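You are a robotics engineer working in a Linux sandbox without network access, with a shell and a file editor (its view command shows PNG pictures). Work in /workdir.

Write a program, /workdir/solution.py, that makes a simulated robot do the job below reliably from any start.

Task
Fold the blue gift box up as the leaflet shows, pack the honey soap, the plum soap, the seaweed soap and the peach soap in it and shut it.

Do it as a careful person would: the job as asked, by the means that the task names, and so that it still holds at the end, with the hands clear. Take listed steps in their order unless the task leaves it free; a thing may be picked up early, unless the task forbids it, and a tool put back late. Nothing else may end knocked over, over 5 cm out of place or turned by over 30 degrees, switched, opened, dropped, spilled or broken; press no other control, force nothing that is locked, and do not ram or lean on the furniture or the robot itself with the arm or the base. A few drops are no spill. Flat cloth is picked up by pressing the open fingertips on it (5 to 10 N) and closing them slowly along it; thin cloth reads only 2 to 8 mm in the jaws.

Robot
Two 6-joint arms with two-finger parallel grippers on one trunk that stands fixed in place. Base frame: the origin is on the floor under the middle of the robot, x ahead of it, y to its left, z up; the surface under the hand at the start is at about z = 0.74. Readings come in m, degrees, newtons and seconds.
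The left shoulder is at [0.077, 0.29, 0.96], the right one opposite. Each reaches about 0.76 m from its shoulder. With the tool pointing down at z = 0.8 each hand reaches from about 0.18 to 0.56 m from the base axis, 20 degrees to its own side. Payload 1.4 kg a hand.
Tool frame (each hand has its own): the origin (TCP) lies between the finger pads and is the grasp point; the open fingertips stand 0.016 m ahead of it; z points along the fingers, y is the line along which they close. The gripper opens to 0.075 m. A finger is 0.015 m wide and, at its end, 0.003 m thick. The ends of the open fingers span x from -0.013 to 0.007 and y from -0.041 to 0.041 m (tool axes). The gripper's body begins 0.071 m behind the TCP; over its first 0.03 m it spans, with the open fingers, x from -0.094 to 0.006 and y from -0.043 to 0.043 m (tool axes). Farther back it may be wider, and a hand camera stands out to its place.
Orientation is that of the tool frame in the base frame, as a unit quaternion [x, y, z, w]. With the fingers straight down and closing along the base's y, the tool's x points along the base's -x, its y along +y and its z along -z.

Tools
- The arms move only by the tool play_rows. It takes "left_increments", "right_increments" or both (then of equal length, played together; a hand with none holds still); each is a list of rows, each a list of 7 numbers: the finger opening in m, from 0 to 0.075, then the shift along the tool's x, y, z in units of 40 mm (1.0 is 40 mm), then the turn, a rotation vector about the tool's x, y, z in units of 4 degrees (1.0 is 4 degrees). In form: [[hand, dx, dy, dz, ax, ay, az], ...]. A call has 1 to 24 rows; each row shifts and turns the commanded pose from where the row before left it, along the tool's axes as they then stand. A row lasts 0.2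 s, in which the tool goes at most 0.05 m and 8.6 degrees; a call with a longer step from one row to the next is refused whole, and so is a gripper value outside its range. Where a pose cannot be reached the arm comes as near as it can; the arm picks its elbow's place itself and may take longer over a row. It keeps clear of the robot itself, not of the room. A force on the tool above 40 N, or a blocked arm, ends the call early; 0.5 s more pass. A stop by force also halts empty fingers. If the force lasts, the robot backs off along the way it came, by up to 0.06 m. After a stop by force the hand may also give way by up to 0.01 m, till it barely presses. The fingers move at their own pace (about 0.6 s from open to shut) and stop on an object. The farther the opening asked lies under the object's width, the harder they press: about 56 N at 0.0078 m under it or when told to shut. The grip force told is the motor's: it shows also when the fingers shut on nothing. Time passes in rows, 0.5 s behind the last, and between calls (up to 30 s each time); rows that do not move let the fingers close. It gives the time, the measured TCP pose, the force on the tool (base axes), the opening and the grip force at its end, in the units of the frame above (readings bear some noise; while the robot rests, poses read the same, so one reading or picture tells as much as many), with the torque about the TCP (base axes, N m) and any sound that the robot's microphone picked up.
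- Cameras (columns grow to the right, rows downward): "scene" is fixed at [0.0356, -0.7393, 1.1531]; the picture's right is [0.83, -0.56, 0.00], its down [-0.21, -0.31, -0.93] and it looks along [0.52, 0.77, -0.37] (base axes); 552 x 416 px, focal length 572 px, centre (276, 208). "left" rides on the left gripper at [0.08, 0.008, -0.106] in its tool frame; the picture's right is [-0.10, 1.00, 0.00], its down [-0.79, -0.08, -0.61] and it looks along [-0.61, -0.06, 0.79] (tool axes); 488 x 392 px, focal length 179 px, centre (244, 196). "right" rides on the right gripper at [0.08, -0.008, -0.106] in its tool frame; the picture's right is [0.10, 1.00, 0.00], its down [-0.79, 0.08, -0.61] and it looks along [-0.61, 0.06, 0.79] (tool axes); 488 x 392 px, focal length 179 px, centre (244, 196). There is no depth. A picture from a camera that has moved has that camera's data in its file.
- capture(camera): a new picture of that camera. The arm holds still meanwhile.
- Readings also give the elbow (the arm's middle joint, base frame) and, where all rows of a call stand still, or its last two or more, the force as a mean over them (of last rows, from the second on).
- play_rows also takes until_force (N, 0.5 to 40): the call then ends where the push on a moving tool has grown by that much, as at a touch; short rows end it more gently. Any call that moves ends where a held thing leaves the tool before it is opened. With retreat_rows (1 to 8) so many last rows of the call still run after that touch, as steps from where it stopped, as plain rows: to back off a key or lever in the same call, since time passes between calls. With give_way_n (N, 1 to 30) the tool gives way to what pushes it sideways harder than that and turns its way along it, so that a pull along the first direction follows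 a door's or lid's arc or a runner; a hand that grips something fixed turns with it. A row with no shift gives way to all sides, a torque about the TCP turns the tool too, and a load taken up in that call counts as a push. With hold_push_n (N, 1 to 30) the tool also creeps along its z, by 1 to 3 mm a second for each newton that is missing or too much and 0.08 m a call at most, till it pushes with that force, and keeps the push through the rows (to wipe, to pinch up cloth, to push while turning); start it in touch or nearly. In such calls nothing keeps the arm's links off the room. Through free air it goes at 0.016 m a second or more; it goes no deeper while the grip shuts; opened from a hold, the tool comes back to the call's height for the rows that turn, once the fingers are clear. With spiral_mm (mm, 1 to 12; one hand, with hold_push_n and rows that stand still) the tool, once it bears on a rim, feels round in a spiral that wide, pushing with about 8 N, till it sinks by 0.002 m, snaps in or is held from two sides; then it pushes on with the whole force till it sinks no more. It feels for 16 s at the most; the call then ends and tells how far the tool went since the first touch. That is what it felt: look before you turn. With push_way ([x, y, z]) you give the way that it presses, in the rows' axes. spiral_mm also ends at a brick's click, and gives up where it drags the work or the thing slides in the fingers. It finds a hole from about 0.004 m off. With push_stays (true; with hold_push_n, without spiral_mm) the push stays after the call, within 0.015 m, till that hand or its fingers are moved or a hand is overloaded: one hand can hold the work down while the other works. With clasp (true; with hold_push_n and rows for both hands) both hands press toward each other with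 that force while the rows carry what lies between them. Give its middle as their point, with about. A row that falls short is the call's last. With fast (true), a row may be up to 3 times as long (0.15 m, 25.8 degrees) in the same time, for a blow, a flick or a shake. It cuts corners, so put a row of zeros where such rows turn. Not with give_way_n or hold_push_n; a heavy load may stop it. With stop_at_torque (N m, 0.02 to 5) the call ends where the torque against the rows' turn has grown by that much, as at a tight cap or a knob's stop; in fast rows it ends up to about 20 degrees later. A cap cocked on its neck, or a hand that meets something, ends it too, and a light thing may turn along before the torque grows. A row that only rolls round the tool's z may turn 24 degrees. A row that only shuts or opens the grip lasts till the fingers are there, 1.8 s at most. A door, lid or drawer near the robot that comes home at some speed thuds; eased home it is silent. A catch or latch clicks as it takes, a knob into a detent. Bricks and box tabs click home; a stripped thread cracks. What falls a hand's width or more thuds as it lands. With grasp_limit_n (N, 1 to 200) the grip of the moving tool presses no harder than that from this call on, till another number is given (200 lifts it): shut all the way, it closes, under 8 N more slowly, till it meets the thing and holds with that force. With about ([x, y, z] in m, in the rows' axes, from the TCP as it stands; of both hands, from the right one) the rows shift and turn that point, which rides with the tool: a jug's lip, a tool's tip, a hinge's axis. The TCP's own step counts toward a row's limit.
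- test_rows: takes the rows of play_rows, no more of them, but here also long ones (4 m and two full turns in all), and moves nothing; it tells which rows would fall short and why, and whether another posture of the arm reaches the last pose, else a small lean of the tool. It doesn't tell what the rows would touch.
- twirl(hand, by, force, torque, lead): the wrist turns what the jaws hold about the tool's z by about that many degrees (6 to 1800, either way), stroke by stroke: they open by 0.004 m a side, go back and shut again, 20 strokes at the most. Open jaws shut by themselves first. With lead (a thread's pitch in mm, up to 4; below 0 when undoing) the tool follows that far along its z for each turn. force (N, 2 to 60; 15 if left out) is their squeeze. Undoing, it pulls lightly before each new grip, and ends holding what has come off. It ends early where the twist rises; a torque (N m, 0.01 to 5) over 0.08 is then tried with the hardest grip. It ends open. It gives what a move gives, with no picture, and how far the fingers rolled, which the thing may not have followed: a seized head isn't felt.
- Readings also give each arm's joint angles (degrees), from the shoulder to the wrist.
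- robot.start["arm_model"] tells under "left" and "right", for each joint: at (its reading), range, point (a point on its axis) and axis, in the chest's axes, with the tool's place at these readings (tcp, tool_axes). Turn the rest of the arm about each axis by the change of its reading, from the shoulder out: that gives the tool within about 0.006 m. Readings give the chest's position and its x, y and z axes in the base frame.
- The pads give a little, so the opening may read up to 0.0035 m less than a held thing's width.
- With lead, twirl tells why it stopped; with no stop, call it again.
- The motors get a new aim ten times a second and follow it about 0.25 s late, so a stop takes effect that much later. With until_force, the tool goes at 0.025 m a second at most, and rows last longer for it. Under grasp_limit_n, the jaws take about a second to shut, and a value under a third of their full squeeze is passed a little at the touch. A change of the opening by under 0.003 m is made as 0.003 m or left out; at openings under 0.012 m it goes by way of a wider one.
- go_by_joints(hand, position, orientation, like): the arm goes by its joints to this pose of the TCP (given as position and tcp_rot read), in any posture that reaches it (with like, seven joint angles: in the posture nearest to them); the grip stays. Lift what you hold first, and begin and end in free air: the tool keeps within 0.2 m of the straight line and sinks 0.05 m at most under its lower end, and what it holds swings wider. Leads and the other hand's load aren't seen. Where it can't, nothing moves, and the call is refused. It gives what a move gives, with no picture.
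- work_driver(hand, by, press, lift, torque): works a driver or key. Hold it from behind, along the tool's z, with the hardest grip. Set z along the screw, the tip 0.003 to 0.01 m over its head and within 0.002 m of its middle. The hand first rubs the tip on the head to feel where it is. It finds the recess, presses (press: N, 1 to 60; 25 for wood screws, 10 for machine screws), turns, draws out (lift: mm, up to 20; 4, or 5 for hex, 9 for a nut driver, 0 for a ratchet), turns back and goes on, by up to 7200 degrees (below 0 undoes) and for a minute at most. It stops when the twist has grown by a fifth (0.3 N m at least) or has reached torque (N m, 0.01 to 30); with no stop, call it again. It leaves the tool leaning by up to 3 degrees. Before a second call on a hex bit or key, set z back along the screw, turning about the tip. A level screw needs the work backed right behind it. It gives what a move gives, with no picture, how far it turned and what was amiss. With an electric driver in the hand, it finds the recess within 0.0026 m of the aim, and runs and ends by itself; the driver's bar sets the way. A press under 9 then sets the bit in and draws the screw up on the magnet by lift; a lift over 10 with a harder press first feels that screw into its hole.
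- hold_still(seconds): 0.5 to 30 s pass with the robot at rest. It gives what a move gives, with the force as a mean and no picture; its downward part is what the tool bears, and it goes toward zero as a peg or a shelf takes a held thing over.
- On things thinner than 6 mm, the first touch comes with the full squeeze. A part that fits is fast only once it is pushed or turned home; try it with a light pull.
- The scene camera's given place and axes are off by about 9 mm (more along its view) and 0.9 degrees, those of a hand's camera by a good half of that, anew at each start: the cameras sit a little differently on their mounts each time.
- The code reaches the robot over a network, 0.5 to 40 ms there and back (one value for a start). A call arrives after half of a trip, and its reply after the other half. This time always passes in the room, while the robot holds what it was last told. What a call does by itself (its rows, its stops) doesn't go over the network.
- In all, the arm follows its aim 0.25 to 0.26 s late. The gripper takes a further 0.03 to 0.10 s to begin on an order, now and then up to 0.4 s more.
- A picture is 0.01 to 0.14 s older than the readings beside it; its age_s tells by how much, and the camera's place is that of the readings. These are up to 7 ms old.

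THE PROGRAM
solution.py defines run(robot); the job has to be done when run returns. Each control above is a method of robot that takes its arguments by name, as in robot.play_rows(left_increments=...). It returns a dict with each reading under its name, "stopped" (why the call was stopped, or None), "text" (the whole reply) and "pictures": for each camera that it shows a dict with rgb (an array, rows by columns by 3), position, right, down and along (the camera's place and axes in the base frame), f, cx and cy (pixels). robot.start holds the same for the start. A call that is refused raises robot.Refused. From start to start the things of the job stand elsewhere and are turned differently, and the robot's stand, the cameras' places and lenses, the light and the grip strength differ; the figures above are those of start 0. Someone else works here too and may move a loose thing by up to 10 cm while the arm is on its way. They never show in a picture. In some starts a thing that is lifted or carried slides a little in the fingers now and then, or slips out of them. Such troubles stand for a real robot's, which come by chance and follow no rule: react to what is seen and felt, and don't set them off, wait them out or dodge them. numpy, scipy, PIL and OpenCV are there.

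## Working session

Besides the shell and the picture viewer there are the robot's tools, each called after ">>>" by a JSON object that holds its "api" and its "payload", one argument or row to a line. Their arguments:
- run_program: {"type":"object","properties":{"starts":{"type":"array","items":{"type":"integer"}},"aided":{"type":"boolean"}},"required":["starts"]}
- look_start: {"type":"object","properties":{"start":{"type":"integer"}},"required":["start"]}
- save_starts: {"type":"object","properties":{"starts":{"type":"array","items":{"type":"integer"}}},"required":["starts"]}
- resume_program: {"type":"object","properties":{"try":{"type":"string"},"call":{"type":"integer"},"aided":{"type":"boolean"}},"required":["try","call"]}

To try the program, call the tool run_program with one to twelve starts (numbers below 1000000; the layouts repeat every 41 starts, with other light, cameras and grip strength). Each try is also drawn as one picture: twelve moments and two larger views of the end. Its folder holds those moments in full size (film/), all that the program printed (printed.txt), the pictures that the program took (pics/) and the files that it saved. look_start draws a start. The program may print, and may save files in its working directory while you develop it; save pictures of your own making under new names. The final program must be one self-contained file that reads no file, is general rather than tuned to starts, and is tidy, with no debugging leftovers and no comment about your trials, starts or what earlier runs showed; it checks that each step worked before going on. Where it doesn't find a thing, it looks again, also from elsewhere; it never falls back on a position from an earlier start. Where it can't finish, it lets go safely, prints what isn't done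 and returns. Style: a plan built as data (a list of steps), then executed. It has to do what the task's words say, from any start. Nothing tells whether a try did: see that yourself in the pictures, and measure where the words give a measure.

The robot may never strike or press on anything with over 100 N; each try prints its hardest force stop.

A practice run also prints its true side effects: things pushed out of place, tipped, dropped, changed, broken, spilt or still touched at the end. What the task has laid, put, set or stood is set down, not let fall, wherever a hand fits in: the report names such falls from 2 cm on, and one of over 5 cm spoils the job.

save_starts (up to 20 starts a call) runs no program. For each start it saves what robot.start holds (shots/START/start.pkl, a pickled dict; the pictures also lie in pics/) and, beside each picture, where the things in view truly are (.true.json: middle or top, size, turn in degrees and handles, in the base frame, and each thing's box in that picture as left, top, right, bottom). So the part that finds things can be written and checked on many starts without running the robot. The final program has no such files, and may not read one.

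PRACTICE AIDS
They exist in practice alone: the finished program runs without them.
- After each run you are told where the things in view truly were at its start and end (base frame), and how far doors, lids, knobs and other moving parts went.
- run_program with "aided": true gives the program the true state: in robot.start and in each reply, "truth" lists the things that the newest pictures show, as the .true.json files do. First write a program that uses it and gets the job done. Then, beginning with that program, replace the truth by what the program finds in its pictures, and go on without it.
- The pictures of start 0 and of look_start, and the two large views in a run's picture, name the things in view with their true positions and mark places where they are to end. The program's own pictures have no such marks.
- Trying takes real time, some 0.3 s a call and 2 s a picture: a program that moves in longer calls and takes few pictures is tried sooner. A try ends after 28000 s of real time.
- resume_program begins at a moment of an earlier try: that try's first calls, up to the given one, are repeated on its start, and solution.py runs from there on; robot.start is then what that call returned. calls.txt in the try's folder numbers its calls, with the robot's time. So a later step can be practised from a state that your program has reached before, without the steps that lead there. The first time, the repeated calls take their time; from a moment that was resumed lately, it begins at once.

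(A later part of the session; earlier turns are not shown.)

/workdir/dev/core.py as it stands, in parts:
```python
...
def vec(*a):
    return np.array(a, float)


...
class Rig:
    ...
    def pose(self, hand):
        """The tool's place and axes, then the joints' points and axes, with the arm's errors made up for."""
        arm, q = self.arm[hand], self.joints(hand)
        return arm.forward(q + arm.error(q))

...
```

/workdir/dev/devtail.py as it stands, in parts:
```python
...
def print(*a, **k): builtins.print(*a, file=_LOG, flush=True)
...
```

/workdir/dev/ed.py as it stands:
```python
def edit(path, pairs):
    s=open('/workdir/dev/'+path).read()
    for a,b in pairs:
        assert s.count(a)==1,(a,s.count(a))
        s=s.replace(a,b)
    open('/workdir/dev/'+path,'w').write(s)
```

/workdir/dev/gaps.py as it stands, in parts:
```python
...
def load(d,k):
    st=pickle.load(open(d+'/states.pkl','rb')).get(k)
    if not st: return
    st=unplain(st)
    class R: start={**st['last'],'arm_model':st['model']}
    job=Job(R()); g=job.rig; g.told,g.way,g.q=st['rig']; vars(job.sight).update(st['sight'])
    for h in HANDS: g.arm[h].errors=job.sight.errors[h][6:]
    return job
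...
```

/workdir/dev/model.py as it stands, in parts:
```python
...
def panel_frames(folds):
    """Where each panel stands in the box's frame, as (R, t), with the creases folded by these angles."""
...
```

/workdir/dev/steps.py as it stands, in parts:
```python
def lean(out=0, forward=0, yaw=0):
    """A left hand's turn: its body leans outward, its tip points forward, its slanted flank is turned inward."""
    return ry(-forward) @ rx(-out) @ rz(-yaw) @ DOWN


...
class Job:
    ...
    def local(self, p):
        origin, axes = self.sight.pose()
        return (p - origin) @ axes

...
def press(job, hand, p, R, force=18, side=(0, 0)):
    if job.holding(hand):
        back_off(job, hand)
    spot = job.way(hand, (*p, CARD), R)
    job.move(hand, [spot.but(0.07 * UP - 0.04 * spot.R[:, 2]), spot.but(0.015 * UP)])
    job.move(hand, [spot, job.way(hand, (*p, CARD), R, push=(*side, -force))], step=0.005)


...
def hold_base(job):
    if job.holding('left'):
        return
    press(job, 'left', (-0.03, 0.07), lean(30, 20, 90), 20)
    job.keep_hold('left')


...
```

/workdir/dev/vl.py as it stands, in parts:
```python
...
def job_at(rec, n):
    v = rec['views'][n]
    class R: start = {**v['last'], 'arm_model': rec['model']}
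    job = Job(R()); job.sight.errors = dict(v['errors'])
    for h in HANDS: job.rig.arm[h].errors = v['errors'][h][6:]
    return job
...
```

```bash
cd /workdir; dev/S 105 | sed 's/ 4:ri.* 24:/ 24:/; s/ 38x2.*//' | cut -c1-330; grep -c draw_toward runs/105*/log.txt | tr '\n' ' '; grep -h "lower:" runs/105*/log.txt | wc -l
```

```text
== 105_start1125 3x2: 24:cc 27:lo93,lt18,li109 30:cc 33:[-3,63,11],3.0,0 34:[-2,-65,11],-2.0,0 35:[-3,20,11],1.0,0 36:[-2,-20,11],0.0,0
    27:li109/120 29:lt19/7 29:li110/133 30:STOP 47:T108/88 
    47:DONE all t783 #511
== 105_start1170 3x3: 24:cc 27:lo91,lt17,li108 30:cc 33:[-4,63,11],0.0,0 34:[,1,-60,11],-1.0,0 35:[-6,27,11],1.0,0 36:[-0,-21,11],-1.0,0
    9:leant 29:li109/130 47:T120/88 
    47:DONE all t761 #487
== 105_start1212 3x2: 24:cc 27:lo92,lt15,li108 30:cc 33:[1,57,11],1.0,0 34:[,3,-59,11],0.0,0 35:[-6,23,11],1.0,0 36:[,5,-20,11],-2.0,0
    22:ri108/118 27:li108/118 29:lt17/6 29:li109/133 47:T120/89 
    47:DONE all t776 #496
== 105_start1254 3x12: 24:cc 27:lo92,lt18,li109 30:cc 33:[1,63,11],0.0,0 34:[,2,-61,11],0.0,0 35:[1,23,11],0.0,0 36:[,0,-21,11],0.0,0
    8:TILT1 29:li110/121 30:STOP 47:T121/88 
    47:DONE all t864 #564
== 105_start1296 3x2: 24:cc 27:lo90,lt18,li108 30:cc 33:[2,61,11],0.0,0 34:[,2,-60,11],-1.0,0 35:[-2,27,11],0.0,0 36:[,1,-19,11],-1.0,0
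    9:leant 27:li108/120 29:lt19/7 29:li109/133 30:STOP 47:T117/88 
    47:DONE all t837 #536
== 105_start1339 3x8: 24:cc 27:lo89,lt21,li111 30:cc 33:[-1,66,11],-1.0,0 34:[,1,-60,11],-1.0,0 35:[1,23,11],0.0,0 36:[,1,-18,11],-1.0,0
    27:lt21/11 29:lt22/7 29:li112/134 47:T101/88 
    47:DONE all t784 #524
== 105_start1381 3x2: 24:cc 27:lo91,lt19,li108 30:cc 33:[0,61,11],2.0,0 34:[,1,-61,11],-1.0,0 35:[0,23,11],1.0,0 36:[-1,-22,11],-1.0,0
    9:leant 29:lt20/9 29:li109/130 47:T106/88 
    47:DONE all t804 #524
== 105_start1423 3x2: 24:cc 27:lo92,lt20,li111 30:cc 33:[-2,61,11],0.0,0 34:[,1,-61,11],0.0,0 35:[-3,18,11],3.0,0 36:[,3,-22,11],1.0,0
    9:leant 27:lt20/10 29:lt21/8 29:li111/133 47:T99/88 
    47:DONE all t806 #519
== 105_start1452 3x22: 24:cc 27:lo93,lt18,li106 30:cc 33:[-1,64,11],0.0,0 34:[,0,-62,11],-1.0,0 35:[-1,24,11],1.0,0 36:[-0,-18,11],0.0,0
    9:leant 10:lbe4/-6 19:TILT1 27:li106/118 29:li107/134 29:lt19/8 30:STOP 41:TILT1 47:T120/88 
    47:DONE all t930 #649
== 105_start1482 3x18: 24:cc 27:lo91,lt16,li108 30:cc 33:[-0,62,11],1.0,0 34:[,1,-64,11],1.0,0 35:[-1,23,11],2.0,0 36:[,1,-20,11],0.0,0
    27:li108/118 29:li109/133 30:STOP 
    47:DONE all t878 #601
== 105_start1527 3x2: 24:cc 27:lo92,lt19,li109 30:cc 33:[-1,61,11],1.0,0 34:[,1,-65,11],0.0,0 35:[-5,25,11],1.0,0 36:[-0,-18,11],-1.0,0
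    9:leant 19:TILT1 29:lt20/8 29:li110/133 47:T102/88 
    47:DONE all t793 #520
== 105_start1563 3x3: 24:cc 27:lo89,lt17,li107 30:cc 33:[0,65,11],0.0,0 34:[-1,-66,11],1.0,0 35:[2,24,11],2.0,0 36:[-0,-20,11],-1.0,0
    29:li109/132 29:lt19/8 
    47:DONE all t754 #487
runs/105_start1125/log.txt:0 runs/105_start1170/log.txt:0 runs/105_start1212/log.txt:0 runs/105_start1254/log.txt:0 runs/105_start1296/log.txt:0 runs/105_start1339/log.txt:0 runs/105_start1381/log.txt:0 runs/105_start1423/log.txt:0 runs/105_start1452/log.txt:0 runs/105_start1482/log.txt:0 runs/105_start1527/log.txt:0 runs/105_start1563/log.txt:0 56
```

```bash
cd /workdir; grep -h -B3 -A2 "leant" runs/105_start1170/log.txt | cut -c1-220; grep -h "leant" runs/105_start1170/calls.txt | cut -c1-400; dev/L 105_start1452 3 3 | grep "L#" | cut -c1-100
```

```text
STEP 9 fold_back #149
  m#150 fold_back:1229 r [ 135 -130   12] e[ 2  2 -2] F[ 0 -1  0] g0.0/43.5 
  m#151 fold_back:1230 r [ 23 -72  33] e[2 1 8] F[-2  1 -5] g0.0/43.5 
   NOTE 152 the left forearm leant on something, up to 5 N
  m#152 fold_back:1231 r [ 41 -72  48] e[-2  4  2] F[ 0 -1  0] g0.0/43.4 
   NOTE 153 the left forearm leant on something, up to 7 N
  m#153 bear:1074 l [-30  71   2] e[0 1 3] F[ 2 -1 -6] g0.0/0.0 
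  m#154 fold_back:1233 r [ 91 -72  42] e[-2  5  1] F[ 0 -1  0] g0.0/43.9 
  L#90 t114 drag:903 (460 -32 91.3) [ 4.5 13.8  1.3] q0.93/439
  L#95 t118 slide:883 (463 -34 91.4) [ 6.7 11.7  1.4] q0.97/598
  L#101 t127 drag:903 (405 -18 69.5) [ 4.5 11.6  1.5] q0.94/474
  L#106 t131 slide:883 (407 -19 69.7) [ 5.9 10.8  1.7] q0.94/638
  L#112 t140 drag:903 (373 -12 33.4) [ 3.  10.5  1.4] q0.97/494
  L#116 t142 drag:903 (378 -9 26.8) [ 2.5 11.4  1.8] q0.94/520
  L#120 t144 drag:903 (382 -9 25.5) [ 3.5 12.   1.5] q0.95/526 !T 5/0
  L#125 t147 slide:883 (382 -11 25.5) [ 4.  10.4  1.5] q0.97/648
  L#131 t155 drag:903 (372 -3 13.9) [ 2.6 10.2  1.9] q0.93/549
  L#136 t158 slide:883 (373 -3 13.8) [3.7 9.6 1.8] q0.98/701
  L#142 t165 drag:903 (373 -2 11.2) [ 3.1 10.5  1.2] q0.94/552
  L#146 t167 drag:903 (373 1 9.0) [ 3.4 10.6  1. ] q0.95/529
  L#150 t170 drag:903 (373 0 7.2) [ 2.6 10.5  1.2] q0.96/515
  L#155 t173 slide:883 (374 0 7.1) [ 3.6 10.3  1.1] q0.97/666
  L#161 t180 drag:903 (375 0 6.3) [ 3.3 10.   1.3] q0.95/553
  L#165 t182 drag:903 (375 1 5.7) [ 3.1 10.7  1.7] q0.94/542
  L#169 t185 drag:903 (377 0 4.8) [ 3.2 10.2  1.8] q0.96/528
  L#174 t188 slide:883 (378 1 4.8) [ 3.7 10.7  1.8] q0.97/672
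  L#180 t194 drag:903 (379 0 4.2) [ 4.2 10.3  1.2] q0.96/565
  L#184 t196 drag:903 (378 0 4.1) [ 2.2 10.3  1.1] q0.96/548
  L#188 t198 drag:903 (381 1 2.9) [ 2.7 11.2  1.9] q0.95/530
  L#193 t201 slide:883 (381 1 3.0) [ 3.4 10.5  2. ] q0.98/676
```

```bash
cd /workdir; ls runs/105_start1170 | grep -v "^v[0-9]" ; head -c 600 runs/105_start1170/printed.txt; grep -h -B2 -A3 "passed its limit" runs/105_start1125/log.txt | cut -c1-220
```

```text
calls.txt
film
film.png
log.txt
looks.pkl
pics
printed.txt
solution.py
states.pkl
  L#296 t494 release:1293 (390 -5 -4.1) [-8.7 -3.6 -0.1] q0.92/445 !lt 19/7 !li 110/133
STEP 30 seat_side left #296
   NOTE 297 stopped in row 9 (left hand): the force on the tool passed its limit at 41 N (the readings are from after the stop); the commanded pose is now the mea
  m#298 seat_side:1415 l [-26  94  64] e[-17  -5  -6] F[  4  -2 -23] g34.7/0.0 
  m#299 seat_side:1416 l [-26  94  69] e[-5  1 -6] F[0 0 2] g5.9/21.6 
  m#300 seat_side:1421 l [-26  94  64] e[-11   7  -8] F[  2  -1 -24] g11.9/0.3 
```

```bash
cd /workdir; grep -h "leant" runs/09[37]*/log.txt runs/10[125]*/log.txt | sed 's/ *NOTE [0-9]* //' | sort | uniq -c | sort -k1 -n | tail -20; cat dev/gaps.py; python - <<'E'
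exec(open('/workdir/dev/vl.py').read())
rec=load('105_start1170'); n=max(k for k in rec['views'] if k<150); job=job_at(rec,n); L=[l for l in rec['looks'] if l['n']<=150][-1]; job.sight.box=L['after']
p,R,j,a=job.rig.pose('left'); print(job.local(p),job.local(j),a,sep='\n')
for B in (110,120,130,137):
    fr=panel_frames({'back':B}); 
    print(B,[ (nm,(fr[nm][0]@vec(x,y,0)+fr[nm][1]).round(3)) for nm,x,y in (('left wing',.165,.141),('left wing',.2,.141),('tuck',.273,.0745))])
E
```

```text
      7 the left forearm leant on something, up to 4 N
      8 the left forearm leant on something, up to 7 N
     24 the left forearm leant on something, up to 6 N
     50 the left forearm leant on something, up to 5 N
"""gaps.py pattern: modelled gap between the arms while the right wall is seated"""
import sys, pickle, glob; sys.path.insert(0, '/workdir/dev')
import numpy as np
from fitcoll import frames, gap, stack, centres
SP = np.load('/workdir/dev/spheres.npy')
exec(''.join(open('/workdir/dev/%s.py' % p).read() for p in ['core', 'model', 'vision', 'steps']))
t=open('/workdir/dev/devtail.py').read(); exec(t[t.index('def unplain'):t.index('def push_of')])
def load(d,k):
    st=pickle.load(open(d+'/states.pkl','rb')).get(k)
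    if not st: return
    st=unplain(st)
    class R: start={**st['last'],'arm_model':st['model']}
    job=Job(R()); g=job.rig; g.told,g.way,g.q=st['rig']; vars(job.sight).update(st['sight'])
    for h in HANDS: g.arm[h].errors=job.sight.errors[h][6:]
    return job
def G(job,ways,which=False):
    g=job.rig; F={}
    for h in HANDS:
        p,R,_=g.aim(h,ways.get(h,g.way[h])); F[h]=stack([frames(h,g.arm[h].inverse(p,R,g.q[h])[0])])
    if which:
        a=centres(F['left'],SP)[0]; b=centres(F['right'],SP)[0]; D=np.linalg.norm(a[:,None]-b[None],axis=2)-SP[:,4][:,None]-SP[:,4][None]
        return np.unravel_index(D.argmin(),D.shape)
    return round(1000*gap(F['left'],F['right'],SP)[0])
if __name__=='__main__':
  print(SP.round(3).tolist())
  for d in sorted(glob.glob('/workdir/runs/'+sys.argv[1]+'*')):
    try: job=load(d,24)
    except FileNotFoundError: continue
    if not job: continue
    L=open(d+'/log.txt').read().split('STEP 24')[1].split('STEP')[0]; n=L.split('click')[0].count('m#')-3
    print(d.split('/')[-1],'click at',n,[(G(job,{'right':on_ridge(job,'right',o,23,.012)}),G(job,{'right':on_ridge(job,'right',o,3,.012)})) for o in (0,-6,-10,-14)],[int(i) for i in G(job,{'right':on_ridge(job,'right',-14,3,.012)},True)],'OUT' if 'out of reach' in L else '')
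[-0.042  0.083  0.013]
[[-0.339  0.287  0.17 ]
 [-0.322  0.276  0.211]
 [-0.233  0.217  0.452]
 [-0.127  0.147  0.234]
 [-0.067  0.108  0.191]
 [-0.085  0.109  0.142]]
[[ 0.     0.    -1.   ]
 [ 0.586  0.811  0.   ]
 [ 0.586  0.811  0.   ]
 [ 0.586  0.811  0.   ]
 [ 0.692 -0.5    0.52 ]
 [-0.257  0.503  0.825]]
110 [('left wing', array([0.02 , 0.141, 0.104])), ('left wing', array([0.008, 0.141, 0.137])), ('tuck', array([-0.017,  0.074,  0.205]))]
120 [('left wing', array([0.002, 0.141, 0.096])), ('left wing', array([-0.015,  0.141,  0.126])), ('tuck', array([-0.052,  0.074,  0.189]))]
130 [('left wing', array([-0.013,  0.141,  0.085])), ('left wing', array([-0.036,  0.141,  0.112])), ('tuck', array([-0.083,  0.074,  0.168]))]
137 [('left wing', array([-0.023,  0.141,  0.076])), ('left wing', array([-0.049,  0.141,  0.1  ])), ('tuck', array([-0.102,  0.074,  0.15 ]))]
```

```bash
cd /workdir/dev; python - <<'E'
from ed import edit
edit('steps.py',[("press(job, 'left', (-0.03, 0.07), lean(30, 20, 90), 20)","press(job, 'left', (-0.03, 0.081), lean(31, 20, 90), 20)")])
E
cd ..; grep -c leant runs/105*/log.txt | tr '\n' ' '; grep -l "up to 7 N" runs/10[25]*/log.txt; python dev/mk.py 105_start1170 8 105_start1296 8 105_start1423 8 stop=12
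```

```text
runs/105_start1125/log.txt:0 runs/105_start1170/log.txt:2 runs/105_start1212/log.txt:0 runs/105_start1254/log.txt:0 runs/105_start1296/log.txt:1 runs/105_start1339/log.txt:0 runs/105_start1381/log.txt:2 runs/105_start1423/log.txt:5 runs/105_start1452/log.txt:2 runs/105_start1482/log.txt:0 runs/105_start1527/log.txt:1 runs/105_start1563/log.txt:0 runs/105_start1170/log.txt
resume 105_start1170 call 133
resume 105_start1296 call 171
resume 105_start1423 call 159
```

>>> {"api": "resume_program", "payload": {
  "try": "105_start1170",
  "call": 133,
  "aided": true
}}

```text
start 1170: the program ran to its end; ended at 287 s after 42 calls; force stops 0; side effects: none; picture: runs/106_start1170/film.png
truly, at the start (base frame, m): blue gift box middle [0.372, -0.006, 0.75], turned -131.0 degrees; honey soap middle [0.261, 0.189, 0.758], turned -130.0 degrees; blue gift box inside top [0.375, -0.009, 0.751], turned -131.0 degrees; plum soap middle [0.298, -0.335, 0.758], turned 73.0 degrees; seaweed soap middle [0.466, 0.386, 0.758], turned 32.0 degrees; peach soap middle [0.415, -0.368, 0.758], turned -169.0 degrees; blue gift box right outer wall middle [0.288, -0.101, 0.75], turned to 0.0 degrees (shut 90.0, open 0.0); blue gift box right wall top middle [0.267, -0.125, 0.75], turned to -0.0 degrees (shut 90.0, open 0.0); blue gift box front wall middle [0.307, 0.05, 0.75], turned to 0.0 degrees (shut 90.0, open 0.0); blue gift box right back ear middle [0.357, -0.151, 0.75], turned to 0.0 degrees (shut 90.0, open 0.0); blue gift box right inner wall middle [0.246, -0.149, 0.75], turned to -0.0 degrees (shut 90.0, open 0.0); blue gift box left front ear middle [0.386, 0.138, 0.75], turned to -0.0 degrees (shut 90.0, open 0.0); blue gift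 box right front ear middle [0.23, -0.039, 0.75], turned to -0.0 degrees (shut 90.0, open 0.0); blue gift box back wall middle [0.436, -0.063, 0.75], turned to -0.0 degrees (shut 90.0, open 0.0); blue gift box left outer wall middle [0.455, 0.088, 0.75], turned to 0.0 degrees (shut 90.0, open 0.0); blue gift box right lid wing middle [0.428, -0.203, 0.75], turned to 0.0 degrees (shut 90.0, open 0.0)
truly, at the end (base frame, m): blue gift box middle [0.386, 0.001, 0.75], turned -91.0 degrees; honey soap middle [0.464, 0.286, 0.758], turned -160.0 degrees; blue gift box inside top [0.39, 0.001, 0.751], turned -91.0 degrees; plum soap middle [0.298, -0.336, 0.758], turned 73.0 degrees; seaweed soap middle [0.466, 0.386, 0.758], turned 32.0 degrees; peach soap middle [0.415, -0.368, 0.758], turned -169.0 degrees; blue gift box right lid wing middle [0.487, -0.105, 0.858], turned to 40.5 degrees (shut 90.0, open 0.0); blue gift box left lid wing middle [0.502, 0.11, 0.85], turned to -1.4 degrees (shut 90.0, open 0.0); blue gift box left inner wall middle [0.388, 0.188, 0.762], turned to 24.6 degrees (shut 90.0, open 0.0); blue gift box right inner wall middle [0.384, -0.187, 0.762], turned to 24.7 degrees (shut 90.0, open 0.0); blue gift box right back ear middle [0.454, -0.118, 0.775], turned to 1.1 degrees (shut 90.0, open 0.0); blue gift box left wall top middle [0.388, 0.159, 0.75], turned to -0.1 degrees (shut 90.0, open 0.0); blue gift box right wall top middle [0.385, -0.157, 0.75], turned to -0.2 degrees (shut 90.0, open 0.0); blue gift box left back ear middle [0.457, 0.118, 0.775], turned to -1.3 degrees (shut 90.0, open 0.0); blue gift box left outer wall middle [0.387, 0.127, 0.75], turned to 0.0 degrees (shut 90.0, open 0.0); blue gift box right outer wall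 middle [0.385, -0.125, 0.75], turned to 0.0 degrees (shut 90.0, open 0.0)
truly, parts that move: blue gift box right outer wall turns from 90 (shut) to 0 (open) degrees: 0 at the start, 0 to 5.5 on the way, 0 at the end; blue gift box right wall top turns from 90 (shut) to 0 (open) degrees: -0 at the start, -0.2 to 13.8 on the way, -0.2 at the end; blue gift box front wall turns from 90 (shut) to 0 (open) degrees: 0 at the start, 0 to 165.6 on the way, 89.9 at the end; blue gift box right back ear turns from 90 (shut) to 0 (open) degrees: 0 at the start, -2 to 1.1 on the way, 1.1 at the end; blue gift box right inner wall turns from 90 (shut) to 0 (open) degrees: -0 at the start, -0 to 56.7 on the way, 24.7 at the end; blue gift box left front ear turns from 90 (shut) to 0 (open) degrees: -0 at the start, -79.3 to 0.3 on the way, -39.8 at the end; blue gift box right front ear turns from 90 (shut) to 0 (open) degrees: -0 at the start, -79.3 to -0 on the way, -39.8 at the end; blue gift box back wall turns from 90 (shut) to 0 (open) degrees: -0 at the start, -0 to 138.7 on the way, 62.4 at the end
```

>>> {"api": "resume_program", "payload": {
  "try": "105_start1423",
  "call": 159,
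  "aided": true
}}

```text
start 1423: the program ran to its end; ended at 343 s after 53 calls; force stops 0; side effects: none; picture: runs/107_start1423/film.png
truly, at the start (base frame, m): blue gift box middle [0.444, 0.04, 0.75], turned -90.0 degrees; honey soap middle [0.339, 0.282, 0.758], turned 111.0 degrees; blue gift box inside top [0.448, 0.04, 0.751], turned -90.0 degrees; plum soap middle [0.623, -0.188, 0.758], turned 151.0 degrees; seaweed soap middle [0.357, 0.396, 0.758], turned -113.0 degrees; peach soap middle [0.358, -0.228, 0.758], turned -102.0 degrees; blue gift box right front ear middle [0.36, -0.078, 0.75], turned to -0.0 degrees (shut 90.0, open 0.0); blue gift box left front ear middle [0.36, 0.158, 0.75], turned to -0.0 degrees (shut 90.0, open 0.0); blue gift box left wall top middle [0.444, 0.198, 0.75], turned to -0.0 degrees (shut 90.0, open 0.0); blue gift box left inner wall middle [0.444, 0.23, 0.75], turned to -0.0 degrees (shut 90.0, open 0.0); blue gift box left outer wall middle [0.444, 0.166, 0.75], turned to 0.0 degrees (shut 90.0, open 0.0); blue gift box right wall top middle [0.444, -0.118, 0.75], turned to -0.0 degrees (shut 90.0, open 0.0); blue gift box right outer wall middle [0.444, -0.086, 0.75], turned to 0.0 degrees (shut 90.0, open 0.0); blue gift box right inner wall middle [0.444, -0.15, 0.75], turned to -0.0 degrees (shut 90.0, open 0.0); blue gift box front wall middle [0.358, 0.04, 0.75], turned to 0.0 degrees (shut 90.0, open 0.0); blue gift box left back ear middle [0.528, 0.158, 0.75], turned to 0.0 degrees (shut 90.0, open 0.0)
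truly, at the end (base frame, m): blue gift box middle [0.396, -0.003, 0.75], turned -89.0 degrees; honey soap middle [0.439, 0.346, 0.758], turned 110.0 degrees; blue gift box inside top [0.4, -0.003, 0.751], turned -89.0 degrees; plum soap middle [0.478, -0.308, 0.758], turned 159.0 degrees; seaweed soap middle [0.357, 0.396, 0.758], turned -113.0 degrees; peach soap middle [0.439, -0.423, 0.749], turned -110.0 degrees; blue gift box left lid wing middle [0.512, 0.109, 0.849], turned to -1.4 degrees (shut 90.0, open 0.0); blue gift box right lid wing middle [0.5, -0.105, 0.858], turned to 43.3 degrees (shut 90.0, open 0.0); blue gift box left inner wall middle [0.394, 0.185, 0.763], turned to 25.6 degrees (shut 90.0, open 0.0); blue gift box right inner wall middle [0.398, -0.19, 0.762], turned to 24.1 degrees (shut 90.0, open 0.0); blue gift box left back ear middle [0.465, 0.116, 0.775], turned to -1.4 degrees (shut 90.0, open 0.0); blue gift box left wall top middle [0.394, 0.156, 0.75], turned to 0.0 degrees (shut 90.0, open 0.0); blue gift box right back ear middle [0.468, -0.12, 0.775], turned to -1.4 degrees (shut 90.0, open 0.0); blue gift box right wall top middle [0.398, -0.161, 0.75], turned to 0.0 degrees (shut 90.0, open 0.0); blue gift box left outer wall middle [0.395, 0.123, 0.75], turned to 0.0 degrees (shut 90.0, open 0.0); blue gift box right outer wall middle [0.398, -0.129, 0.75], turned to -0.0 degrees (shut 90.0, open 0.0)
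truly, parts that move: blue gift box right front ear turns from 90 (shut) to 0 (open) degrees: -0 at the start, -77.6 to -0 on the way, -38.9 at the end; blue gift box left front ear turns from 90 (shut) to 0 (open) degrees: -0 at the start, -77.6 to 0.1 on the way, -38.9 at the end; blue gift box left wall top turns from 90 (shut) to 0 (open) degrees: -0 at the start, -0.3 to 13.6 on the way, 0 at the end; blue gift box left inner wall turns from 90 (shut) to 0 (open) degrees: -0 at the start, -0 to 58 on the way, 25.6 at the end; blue gift box left outer wall turns from 90 (shut) to 0 (open) degrees: 0 at the start, 0 to 5.6 on the way, 0 at the end; blue gift box right wall top turns from 90 (shut) to 0 (open) degrees: -0 at the start, -0.2 to 14.2 on the way, 0 at the end; blue gift box right outer wall turns from 90 (shut) to 0 (open) degrees: 0 at the start, 0 to 5.4 on the way, -0 at the end; blue gift box right inner wall turns from 90 (shut) to 0 (open) degrees: -0 at the start, -0 to 55.5 on the way, 24.1 at the end
```

```bash
cd /workdir; for r in 106 107; do dev/S $r | cut -c1-300; grep -h leant runs/$r*/log.txt; done; grep -h leant runs/105_start1423/log.txt; dev/S 105_start1170 | head -1 | cut -c1-150;  dev/S 105_start1423 | head -1 | cut -c1-150
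```

```text
== 106_start1170 8x2:F42 9:B61,L-4,F43,rw40 11:F92,lfe-40,rfe-39,B60
    
    11:DONE 12 t287
== 107_start1423 8x2:F41 9:B60,L-2,F42,rw42 10x2: 11:F90,lfe-36,rfe-37,B59
    
    11:DONE 12 t343
   NOTE 178 the left forearm leant on something, up to 6 N
   NOTE 179 the left forearm leant on something, up to 6 N
   NOTE 180 the left forearm leant on something, up to 5 N
   NOTE 181 the left forearm leant on something, up to 5 N
   NOTE 182 the left forearm leant on something, up to 5 N
== 105_start1170 3x3: 4:ri25 5:li24 6:rw40 7:B19,L4,rw39 8x2:F41 9:B62,L-13,F43,rw40 11:F90,lfe-40,rfe-37,B62 13:F89,L-13,rfe91 14:B40,L-11,rbe98 17:F
== 105_start1423 3x2: 4:ri26 5:li27 6:rw44 7:B20,L1,rw43 8x2:F42 9:B68,L-14,F42,rw42 10x2: 11:F90,lfe-37,rfe-37,B67 13:F90,L-14,rfe92 14:B44,L-14,rbe9
```

```bash
cd /workdir; ls; ls dev; grep -n "0.081" dev/steps.py; cat dev/F; cat dev/S
```

```text
__pycache__
dev
pics
runs
shots
solution.py
start0
tr.py
v
F
L
S
a_cal.py
a_cal2.py
a_cal3.py
cal.pkl
coll.pkl
core.py
des.py
devtail.py
dry.py
e1.py
ed.py
fitcoll.py
floortest.py
gaps.py
h0.py
hist.py
kin.py
lg
lib0.py
lib1.py
log
mk.py
model.py
opt.py
reach.py
rect.py
rect2.py
relook.py
sheet.py
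soaptest.py
spheres.npy
steps.py
steps_v1.py
steps_v2.py
steps_v3.py
stress.py
t1.py
t2.py
t3.py
t4.py
t5.py
t6.py
top.py
v0.py
vis0.py
vision.py
vl.py
x_cal.py
x_pry.py
x_t.py
458:    press(job, 'left', (-0.03, 0.081), lean(31, 20, 90), 20)
#!/bin/bash
cd /workdir; cat dev/core.py dev/model.py dev/vision.py dev/steps.py > solution.py; python -m py_compile solution.py && wc -l solution.py
#!/usr/bin/env python
"""S run: one compact line of key results per try, then its anomalies"""
import sys,glob,re
for d in sorted(glob.glob('/workdir/runs/%s*'%sys.argv[1])):
    L=open(d+'/log.txt').read().split('\n'); out=[]; odd=[]; k=0
    for l in L:
        if l.startswith('STEP'): k=int(l.split()[1]); out.append([k,0,''])
        elif l.startswith('  L#'):
            out[-1][1]+=1; t=l.split(' q')[1].split(' !'); out[-1][2]=','.join(t[0].split()[1:]).replace('=','')
            for b in t[1:]:
                n,v=b.split()[0],b.split()[1].split('/')
                if abs(float(v[0])-float(v[1]))>9: odd.append('%d:%s'%(k,b.replace(' ','')))
            if float(t[0][:4])<.72: odd.append('%d:q%s'%(k,t[0][:4]))
            if 'TILT' in l: odd.append('%d:TILT%s'%(k,l.split('TILT ')[1].split()[0]))
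        elif 'stops so far' in l or "'forced'" in l: pass
        elif 'leant on' in l: odd.append('%d:leant'%k)
        elif 'passed its limit' in l: odd.append('%d:STOP'%k)
        elif 'NOTE' in l and 'click' not in l and 'held thing' not in l: odd.append('%d:%s'%(k,l.strip()[5:90]))
        elif 'NOTE' in l and 'click' in l: out[-1][2]+='c'*l.count('click')
        elif l.startswith('  soap'): out[-1][2]=re.sub(r'\s+',',',l[7:].replace('.]',']').replace('. ',' ').replace('[ ','['))
        elif l.startswith(('FAILED','DONE','  END','GAVE','While')): odd.append('\n    %d:%s'%(k,l.strip()[:230]))
    print('==',d.split('/')[-1],' '.join('%d%s:%s'%(k,'x%d'%n if n>1 else '',v) for k,n,v in out if (v or n>1)))
    print('   ',' '.join(dict.fromkeys(odd)))
```

```bash
cd /workdir; python dev/mk.py; python - <<'E'
for k in [1,4,8,9,10,12,19,20,22,25,27,29]:
    print(k+41*(50+k), end=', ')
E
```

```text
2092, 2218, 2386, 2428, 2470, 2554, 2848, 2890, 2974, 3100, 3184, 3268, 
```

>>> {"api": "run_program", "payload": {
  "starts": [2092,2218,2386,2428,2470,2554,2848,2890,2974,3100,3184,3268],
  "aided": true
}}

```text
start 2092: the program ran to its end; ended at 803 s after 507 calls; force stops 2, the hardest at 40 N; side effects: none; picture: runs/108_start2092/film.png
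truly, at the start (base frame, m): blue gift box middle [0.444, 0.04, 0.75], turned -90.0 degrees; honey soap middle [0.33, 0.335, 0.758], turned -41.0 degrees; blue gift box inside top [0.448, 0.04, 0.751], turned -90.0 degrees; plum soap middle [0.526, -0.326, 0.758], turned 73.0 degrees; seaweed soap middle [0.388, 0.405, 0.758], turned 166.0 degrees; peach soap middle [0.44, -0.282, 0.758], turned 54.0 degrees; blue gift box left front ear middle [0.36, 0.158, 0.75], turned to -0.0 degrees (shut 90.0, open 0.0); blue gift box right front ear middle [0.36, -0.078, 0.75], turned to -0.0 degrees (shut 90.0, open 0.0); blue gift box left wall top middle [0.444, 0.198, 0.75], turned to -0.0 degrees (shut 90.0, open 0.0); blue gift box left outer wall middle [0.444, 0.166, 0.75], turned to 0.0 degrees (shut 90.0, open 0.0); blue gift box left inner wall middle [0.444, 0.23, 0.75], turned to -0.0 degrees (shut 90.0, open 0.0); blue gift box right wall top middle [0.444, -0.118, 0.75], turned to -0.0 degrees (shut 90.0, open 0.0); blue gift box right outer wall middle [0.444, -0.086, 0.75], turned to 0.0 degrees (shut 90.0, open 0.0); blue gift box right inner wall middle [0.444, -0.15, 0.75], turned to -0.0 degrees (shut 90.0, open 0.0); blue gift box front wall middle [0.358, 0.04, 0.75], turned to 0.0 degrees (shut 90.0, open 0.0); blue gift box left back ear middle [0.528, 0.158, 0.75], turned to 0.0 degrees (shut 90.0, open 0.0)
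truly, at the end (base frame, m): blue gift box left wall top middle [0.39, 0.088, 0.81], turned to 95.7 degrees (shut 90.0, open 0.0); blue gift box right wall top middle [0.381, -0.099, 0.81], turned to 87.6 degrees (shut 90.0, open 0.0); blue gift box left outer wall middle [0.39, 0.091, 0.78], turned to 89.6 degrees (shut 90.0, open 0.0); blue gift box left lid wing middle [0.39, 0.083, 0.785], turned to 89.0 degrees (shut 90.0, open 0.0); blue gift box left inner wall middle [0.39, 0.086, 0.78], turned to 83.6 degrees (shut 90.0, open 0.0); blue gift box right outer wall middle [0.381, -0.101, 0.78], turned to 89.6 degrees (shut 90.0, open 0.0); blue gift box right lid wing middle [0.381, -0.093, 0.785], turned to 89.2 degrees (shut 90.0, open 0.0); blue gift box right inner wall middle [0.381, -0.096, 0.781], turned to 91.7 degrees (shut 90.0, open 0.0); blue gift box lid middle [0.386, -0.005, 0.808], turned to 91.5 degrees (shut 90.0, open 0.0); gift box work board middle [0.528, 0.04, 0.744], turned -90.0 degrees; blue gift box back wall middle [0.441, -0.008, 0.78], turned to 90.7 degrees (shut 90.0, open 0.0); blue gift box front wall middle [0.329, -0.002, 0.78], turned to 89.4 degrees (shut 90.0, open 0.0)
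truly, parts that move: blue gift box left front ear turns from 90 (shut) to 0 (open) degrees: -0 at the start, -77.6 to 172 on the way, 89.5 at the end; blue gift box right front ear turns from 90 (shut) to 0 (open) degrees: -0 at the start, -77.6 to 172 on the way, 89.5 at the end; blue gift box left wall top turns from 90 (shut) to 0 (open) degrees: -0 at the start, -0.2 to 97.3 on the way, 95.7 at the end; blue gift box left outer wall turns from 90 (shut) to 0 (open) degrees: 0 at the start, 0 to 90.5 on the way, 89.6 at the end; blue gift box left inner wall turns from 90 (shut) to 0 (open) degrees: -0 at the start, -0 to 132.9 on the way, 83.6 at the end; blue gift box right wall top turns from 90 (shut) to 0 (open) degrees: -0 at the start, -0.4 to 88.7 on the way, 87.6 at the end; blue gift box right outer wall turns from 90 (shut) to 0 (open) degrees: 0 at the start, 0 to 90.4 on the way, 89.6 at the end; blue gift box right inner wall turns from 90 (shut) to 0 (open) degrees: -0 at the start, -0 to 127.3 on the way, 91.7 at the end

start 2218: the program ran to its end; ended at 855 s after 550 calls; force stops 0; side effects: none; picture: runs/108_start2218/film.png
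truly, at the start (base frame, m): blue gift box middle [0.415, -0.051, 0.75], turned -131.0 degrees; honey soap middle [0.298, 0.276, 0.758], turned -78.0 degrees; blue gift box inside top [0.418, -0.054, 0.751], turned -131.0 degrees; plum soap middle [0.403, -0.44, 0.758], turned 42.0 degrees; seaweed soap middle [0.326, 0.202, 0.758], turned -165.0 degrees; peach soap middle [0.526, -0.34, 0.758], turned 6.0 degrees; blue gift box right wall top middle [0.312, -0.171, 0.75], turned to -0.0 degrees (shut 90.0, open 0.0); blue gift box right inner wall middle [0.291, -0.195, 0.75], turned to -0.0 degrees (shut 90.0, open 0.0); blue gift box right outer wall middle [0.333, -0.147, 0.75], turned to 0.0 degrees (shut 90.0, open 0.0); blue gift box right back ear middle [0.402, -0.196, 0.75], turned to 0.0 degrees (shut 90.0, open 0.0); blue gift box right front ear middle [0.274, -0.086, 0.75], turned to -0.0 degrees (shut 90.0, open 0.0); blue gift box right lid wing middle [0.474, -0.247, 0.75], turned to 0.0 degrees (shut 90.0, open 0.0); blue gift box front wall middle [0.35, 0.005, 0.75], turned to 0.0 degrees (shut 90.0, open 0.0); blue gift box back wall middle [0.48, -0.107, 0.75], turned to -0.0 degrees (shut 90.0, open 0.0); gift box work board middle [0.478, -0.06, 0.744], turned -90.0 degrees; blue gift box left front ear middle [0.428, 0.094, 0.75], turned to -0.0 degrees (shut 90.0, open 0.0)
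truly, at the end (base frame, m): blue gift box right wall top middle [0.371, -0.089, 0.81], turned to 86.7 degrees (shut 90.0, open 0.0); blue gift box left wall top middle [0.373, 0.098, 0.81], turned to 86.4 degrees (shut 90.0, open 0.0); blue gift box right outer wall middle [0.371, -0.092, 0.78], turned to 89.6 degrees (shut 90.0, open 0.0); blue gift box left outer wall middle [0.373, 0.1, 0.78], turned to 89.6 degrees (shut 90.0, open 0.0); blue gift box right lid wing middle [0.371, -0.083, 0.785], turned to 89.1 degrees (shut 90.0, open 0.0); blue gift box left lid wing middle [0.372, 0.092, 0.785], turned to 89.0 degrees (shut 90.0, open 0.0); blue gift box right inner wall middle [0.371, -0.086, 0.781], turned to 92.6 degrees (shut 90.0, open 0.0); blue gift box left inner wall middle [0.373, 0.095, 0.781], turned to 92.9 degrees (shut 90.0, open 0.0); gift box work board middle [0.478, -0.06, 0.744], turned -90.0 degrees; blue gift box lid middle [0.372, 0.004, 0.808], turned to 91.4 degrees (shut 90.0, open 0.0); blue gift box back wall middle [0.428, 0.004, 0.78], turned to 90.7 degrees (shut 90.0, open 0.0); blue gift box front wall middle [0.316, 0.005, 0.78], turned to 89.4 degrees (shut 90.0, open 0.0)
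truly, parts that move: blue gift box right wall top turns from 90 (shut) to 0 (open) degrees: -0 at the start, -0.6 to 88.2 on the way, 86.7 at the end; blue gift box right inner wall turns from 90 (shut) to 0 (open) degrees: -0 at the start, -0.6 to 127.1 on the way, 92.6 at the end; blue gift box right outer wall turns from 90 (shut) to 0 (open) degrees: 0 at the start, 0 to 90.5 on the way, 89.6 at the end; blue gift box right back ear turns from 90 (shut) to 0 (open) degrees: 0 at the start, -2.9 to 172 on the way, 89.5 at the end; blue gift box right front ear turns from 90 (shut) to 0 (open) degrees: -0 at the start, -77.9 to 172 on the way, 89.5 at the end; blue gift box right lid wing turns from 90 (shut) to 0 (open) degrees: 0 at the start, -74.5 to 172 on the way, 89.1 at the end; blue gift box front wall turns from 90 (shut) to 0 (open) degrees: 0 at the start, 0 to 165.4 on the way, 89.4 at the end; blue gift box back wall turns from 90 (shut) to 0 (open) degrees: -0 at the start, -0 to 123.1 on the way, 90.7 at the end

start 2386: the program ran to its end; ended at 819 s after 524 calls; force stops 0; side effects: none; picture: runs/108_start2386/film.png
truly, at the start (base frame, m): blue gift box middle [0.444, 0.04, 0.75], turned -90.0 degrees; honey soap middle [0.616, 0.274, 0.758], turned 46.0 degrees; blue gift box inside top [0.448, 0.04, 0.751], turned -90.0 degrees; plum soap middle [0.419, -0.224, 0.758], turned -10.0 degrees; seaweed soap middle [0.455, 0.388, 0.758], turned 130.0 degrees; peach soap middle [0.596, -0.22, 0.758], turned 47.0 degrees; blue gift box left front ear middle [0.36, 0.158, 0.75], turned to -0.0 degrees (shut 90.0, open 0.0); blue gift box front wall middle [0.358, 0.04, 0.75], turned to 0.0 degrees (shut 90.0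, open 0.0); blue gift box left outer wall middle [0.444, 0.166, 0.75], turned to 0.0 degrees (shut 90.0, open 0.0); blue gift box left wall top middle [0.444, 0.198, 0.75], turned to -0.0 degrees (shut 90.0, open 0.0); blue gift box left inner wall middle [0.444, 0.23, 0.75], turned to -0.0 degrees (shut 90.0, open 0.0); blue gift box left back ear middle [0.528, 0.158, 0.75], turned to 0.0 degrees (shut 90.0, open 0.0); blue gift box right front ear middle [0.36, -0.078, 0.75], turned to -0.0 degrees (shut 90.0, open 0.0); blue gift box back wall middle [0.53, 0.04, 0.75], turned to -0.0 degrees (shut 90.0, open 0.0); gift box work board middle [0.528, 0.04, 0.744], turned -90.0 degrees; blue gift box right outer wall middle [0.444, -0.086, 0.75], turned to 0.0 degrees (shut 90.0, open 0.0)
truly, at the end (base frame, m): blue gift box right wall top middle [0.389, -0.09, 0.81], turned to 91.9 degrees (shut 90.0, open 0.0); blue gift box left wall top middle [0.378, 0.097, 0.81], turned to 86.2 degrees (shut 90.0, open 0.0); blue gift box right outer wall middle [0.389, -0.092, 0.78], turned to 89.6 degrees (shut 90.0, open 0.0); blue gift box right lid wing middle [0.389, -0.084, 0.785], turned to 89.0 degrees (shut 90.0, open 0.0); blue gift box right inner wall middle [0.389, -0.087, 0.78], turned to 87.4 degrees (shut 90.0, open 0.0); blue gift box left outer wall middle [0.378, 0.1, 0.78], turned to 89.6 degrees (shut 90.0, open 0.0); blue gift box left lid wing middle [0.379, 0.092, 0.785], turned to 89.0 degrees (shut 90.0, open 0.0); blue gift box left inner wall middle [0.379, 0.095, 0.781], turned to 93.1 degrees (shut 90.0, open 0.0); blue gift box lid middle [0.384, 0.004, 0.808], turned to 91.5 degrees (shut 90.0, open 0.0); blue gift box back wall middle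 [0.439, 0.007, 0.78], turned to 90.7 degrees (shut 90.0, open 0.0); blue gift box tuck flap middle [0.33, 0.001, 0.779], turned to 88.0 degrees (shut 90.0, open 0.0); blue gift box front wall middle [0.328, 0.001, 0.78], turned to 89.3 degrees (shut 90.0, open 0.0); gift box work board middle [0.528, 0.04, 0.744], turned -90.0 degrees
truly, parts that move: blue gift box left front ear turns from 90 (shut) to 0 (open) degrees: -0 at the start, -77.1 to 172 on the way, 89.5 at the end; blue gift box front wall turns from 90 (shut) to 0 (open) degrees: 0 at the start, 0 to 165.1 on the way, 89.3 at the end; blue gift box left outer wall turns from 90 (shut) to 0 (open) degrees: 0 at the start, 0 to 90.5 on the way, 89.6 at the end; blue gift box left wall top turns from 90 (shut) to 0 (open) degrees: -0 at the start, -0.3 to 87.4 on the way, 86.2 at the end; blue gift box left inner wall turns from 90 (shut) to 0 (open) degrees: -0 at the start, -0 to 133.4 on the way, 93.1 at the end; blue gift box left back ear turns from 90 (shut) to 0 (open) degrees: 0 at the start, -2.1 to 172 on the way, 89.5 at the end; blue gift box right front ear turns from 90 (shut) to 0 (open) degrees: -0 at the start, -77.1 to 172 on the way, 89.5 at the end; blue gift box back wall turns from 90 (shut) to 0 (open) degrees: -0 at the start, -0 to 138.8 on the way, 90.7 at the end

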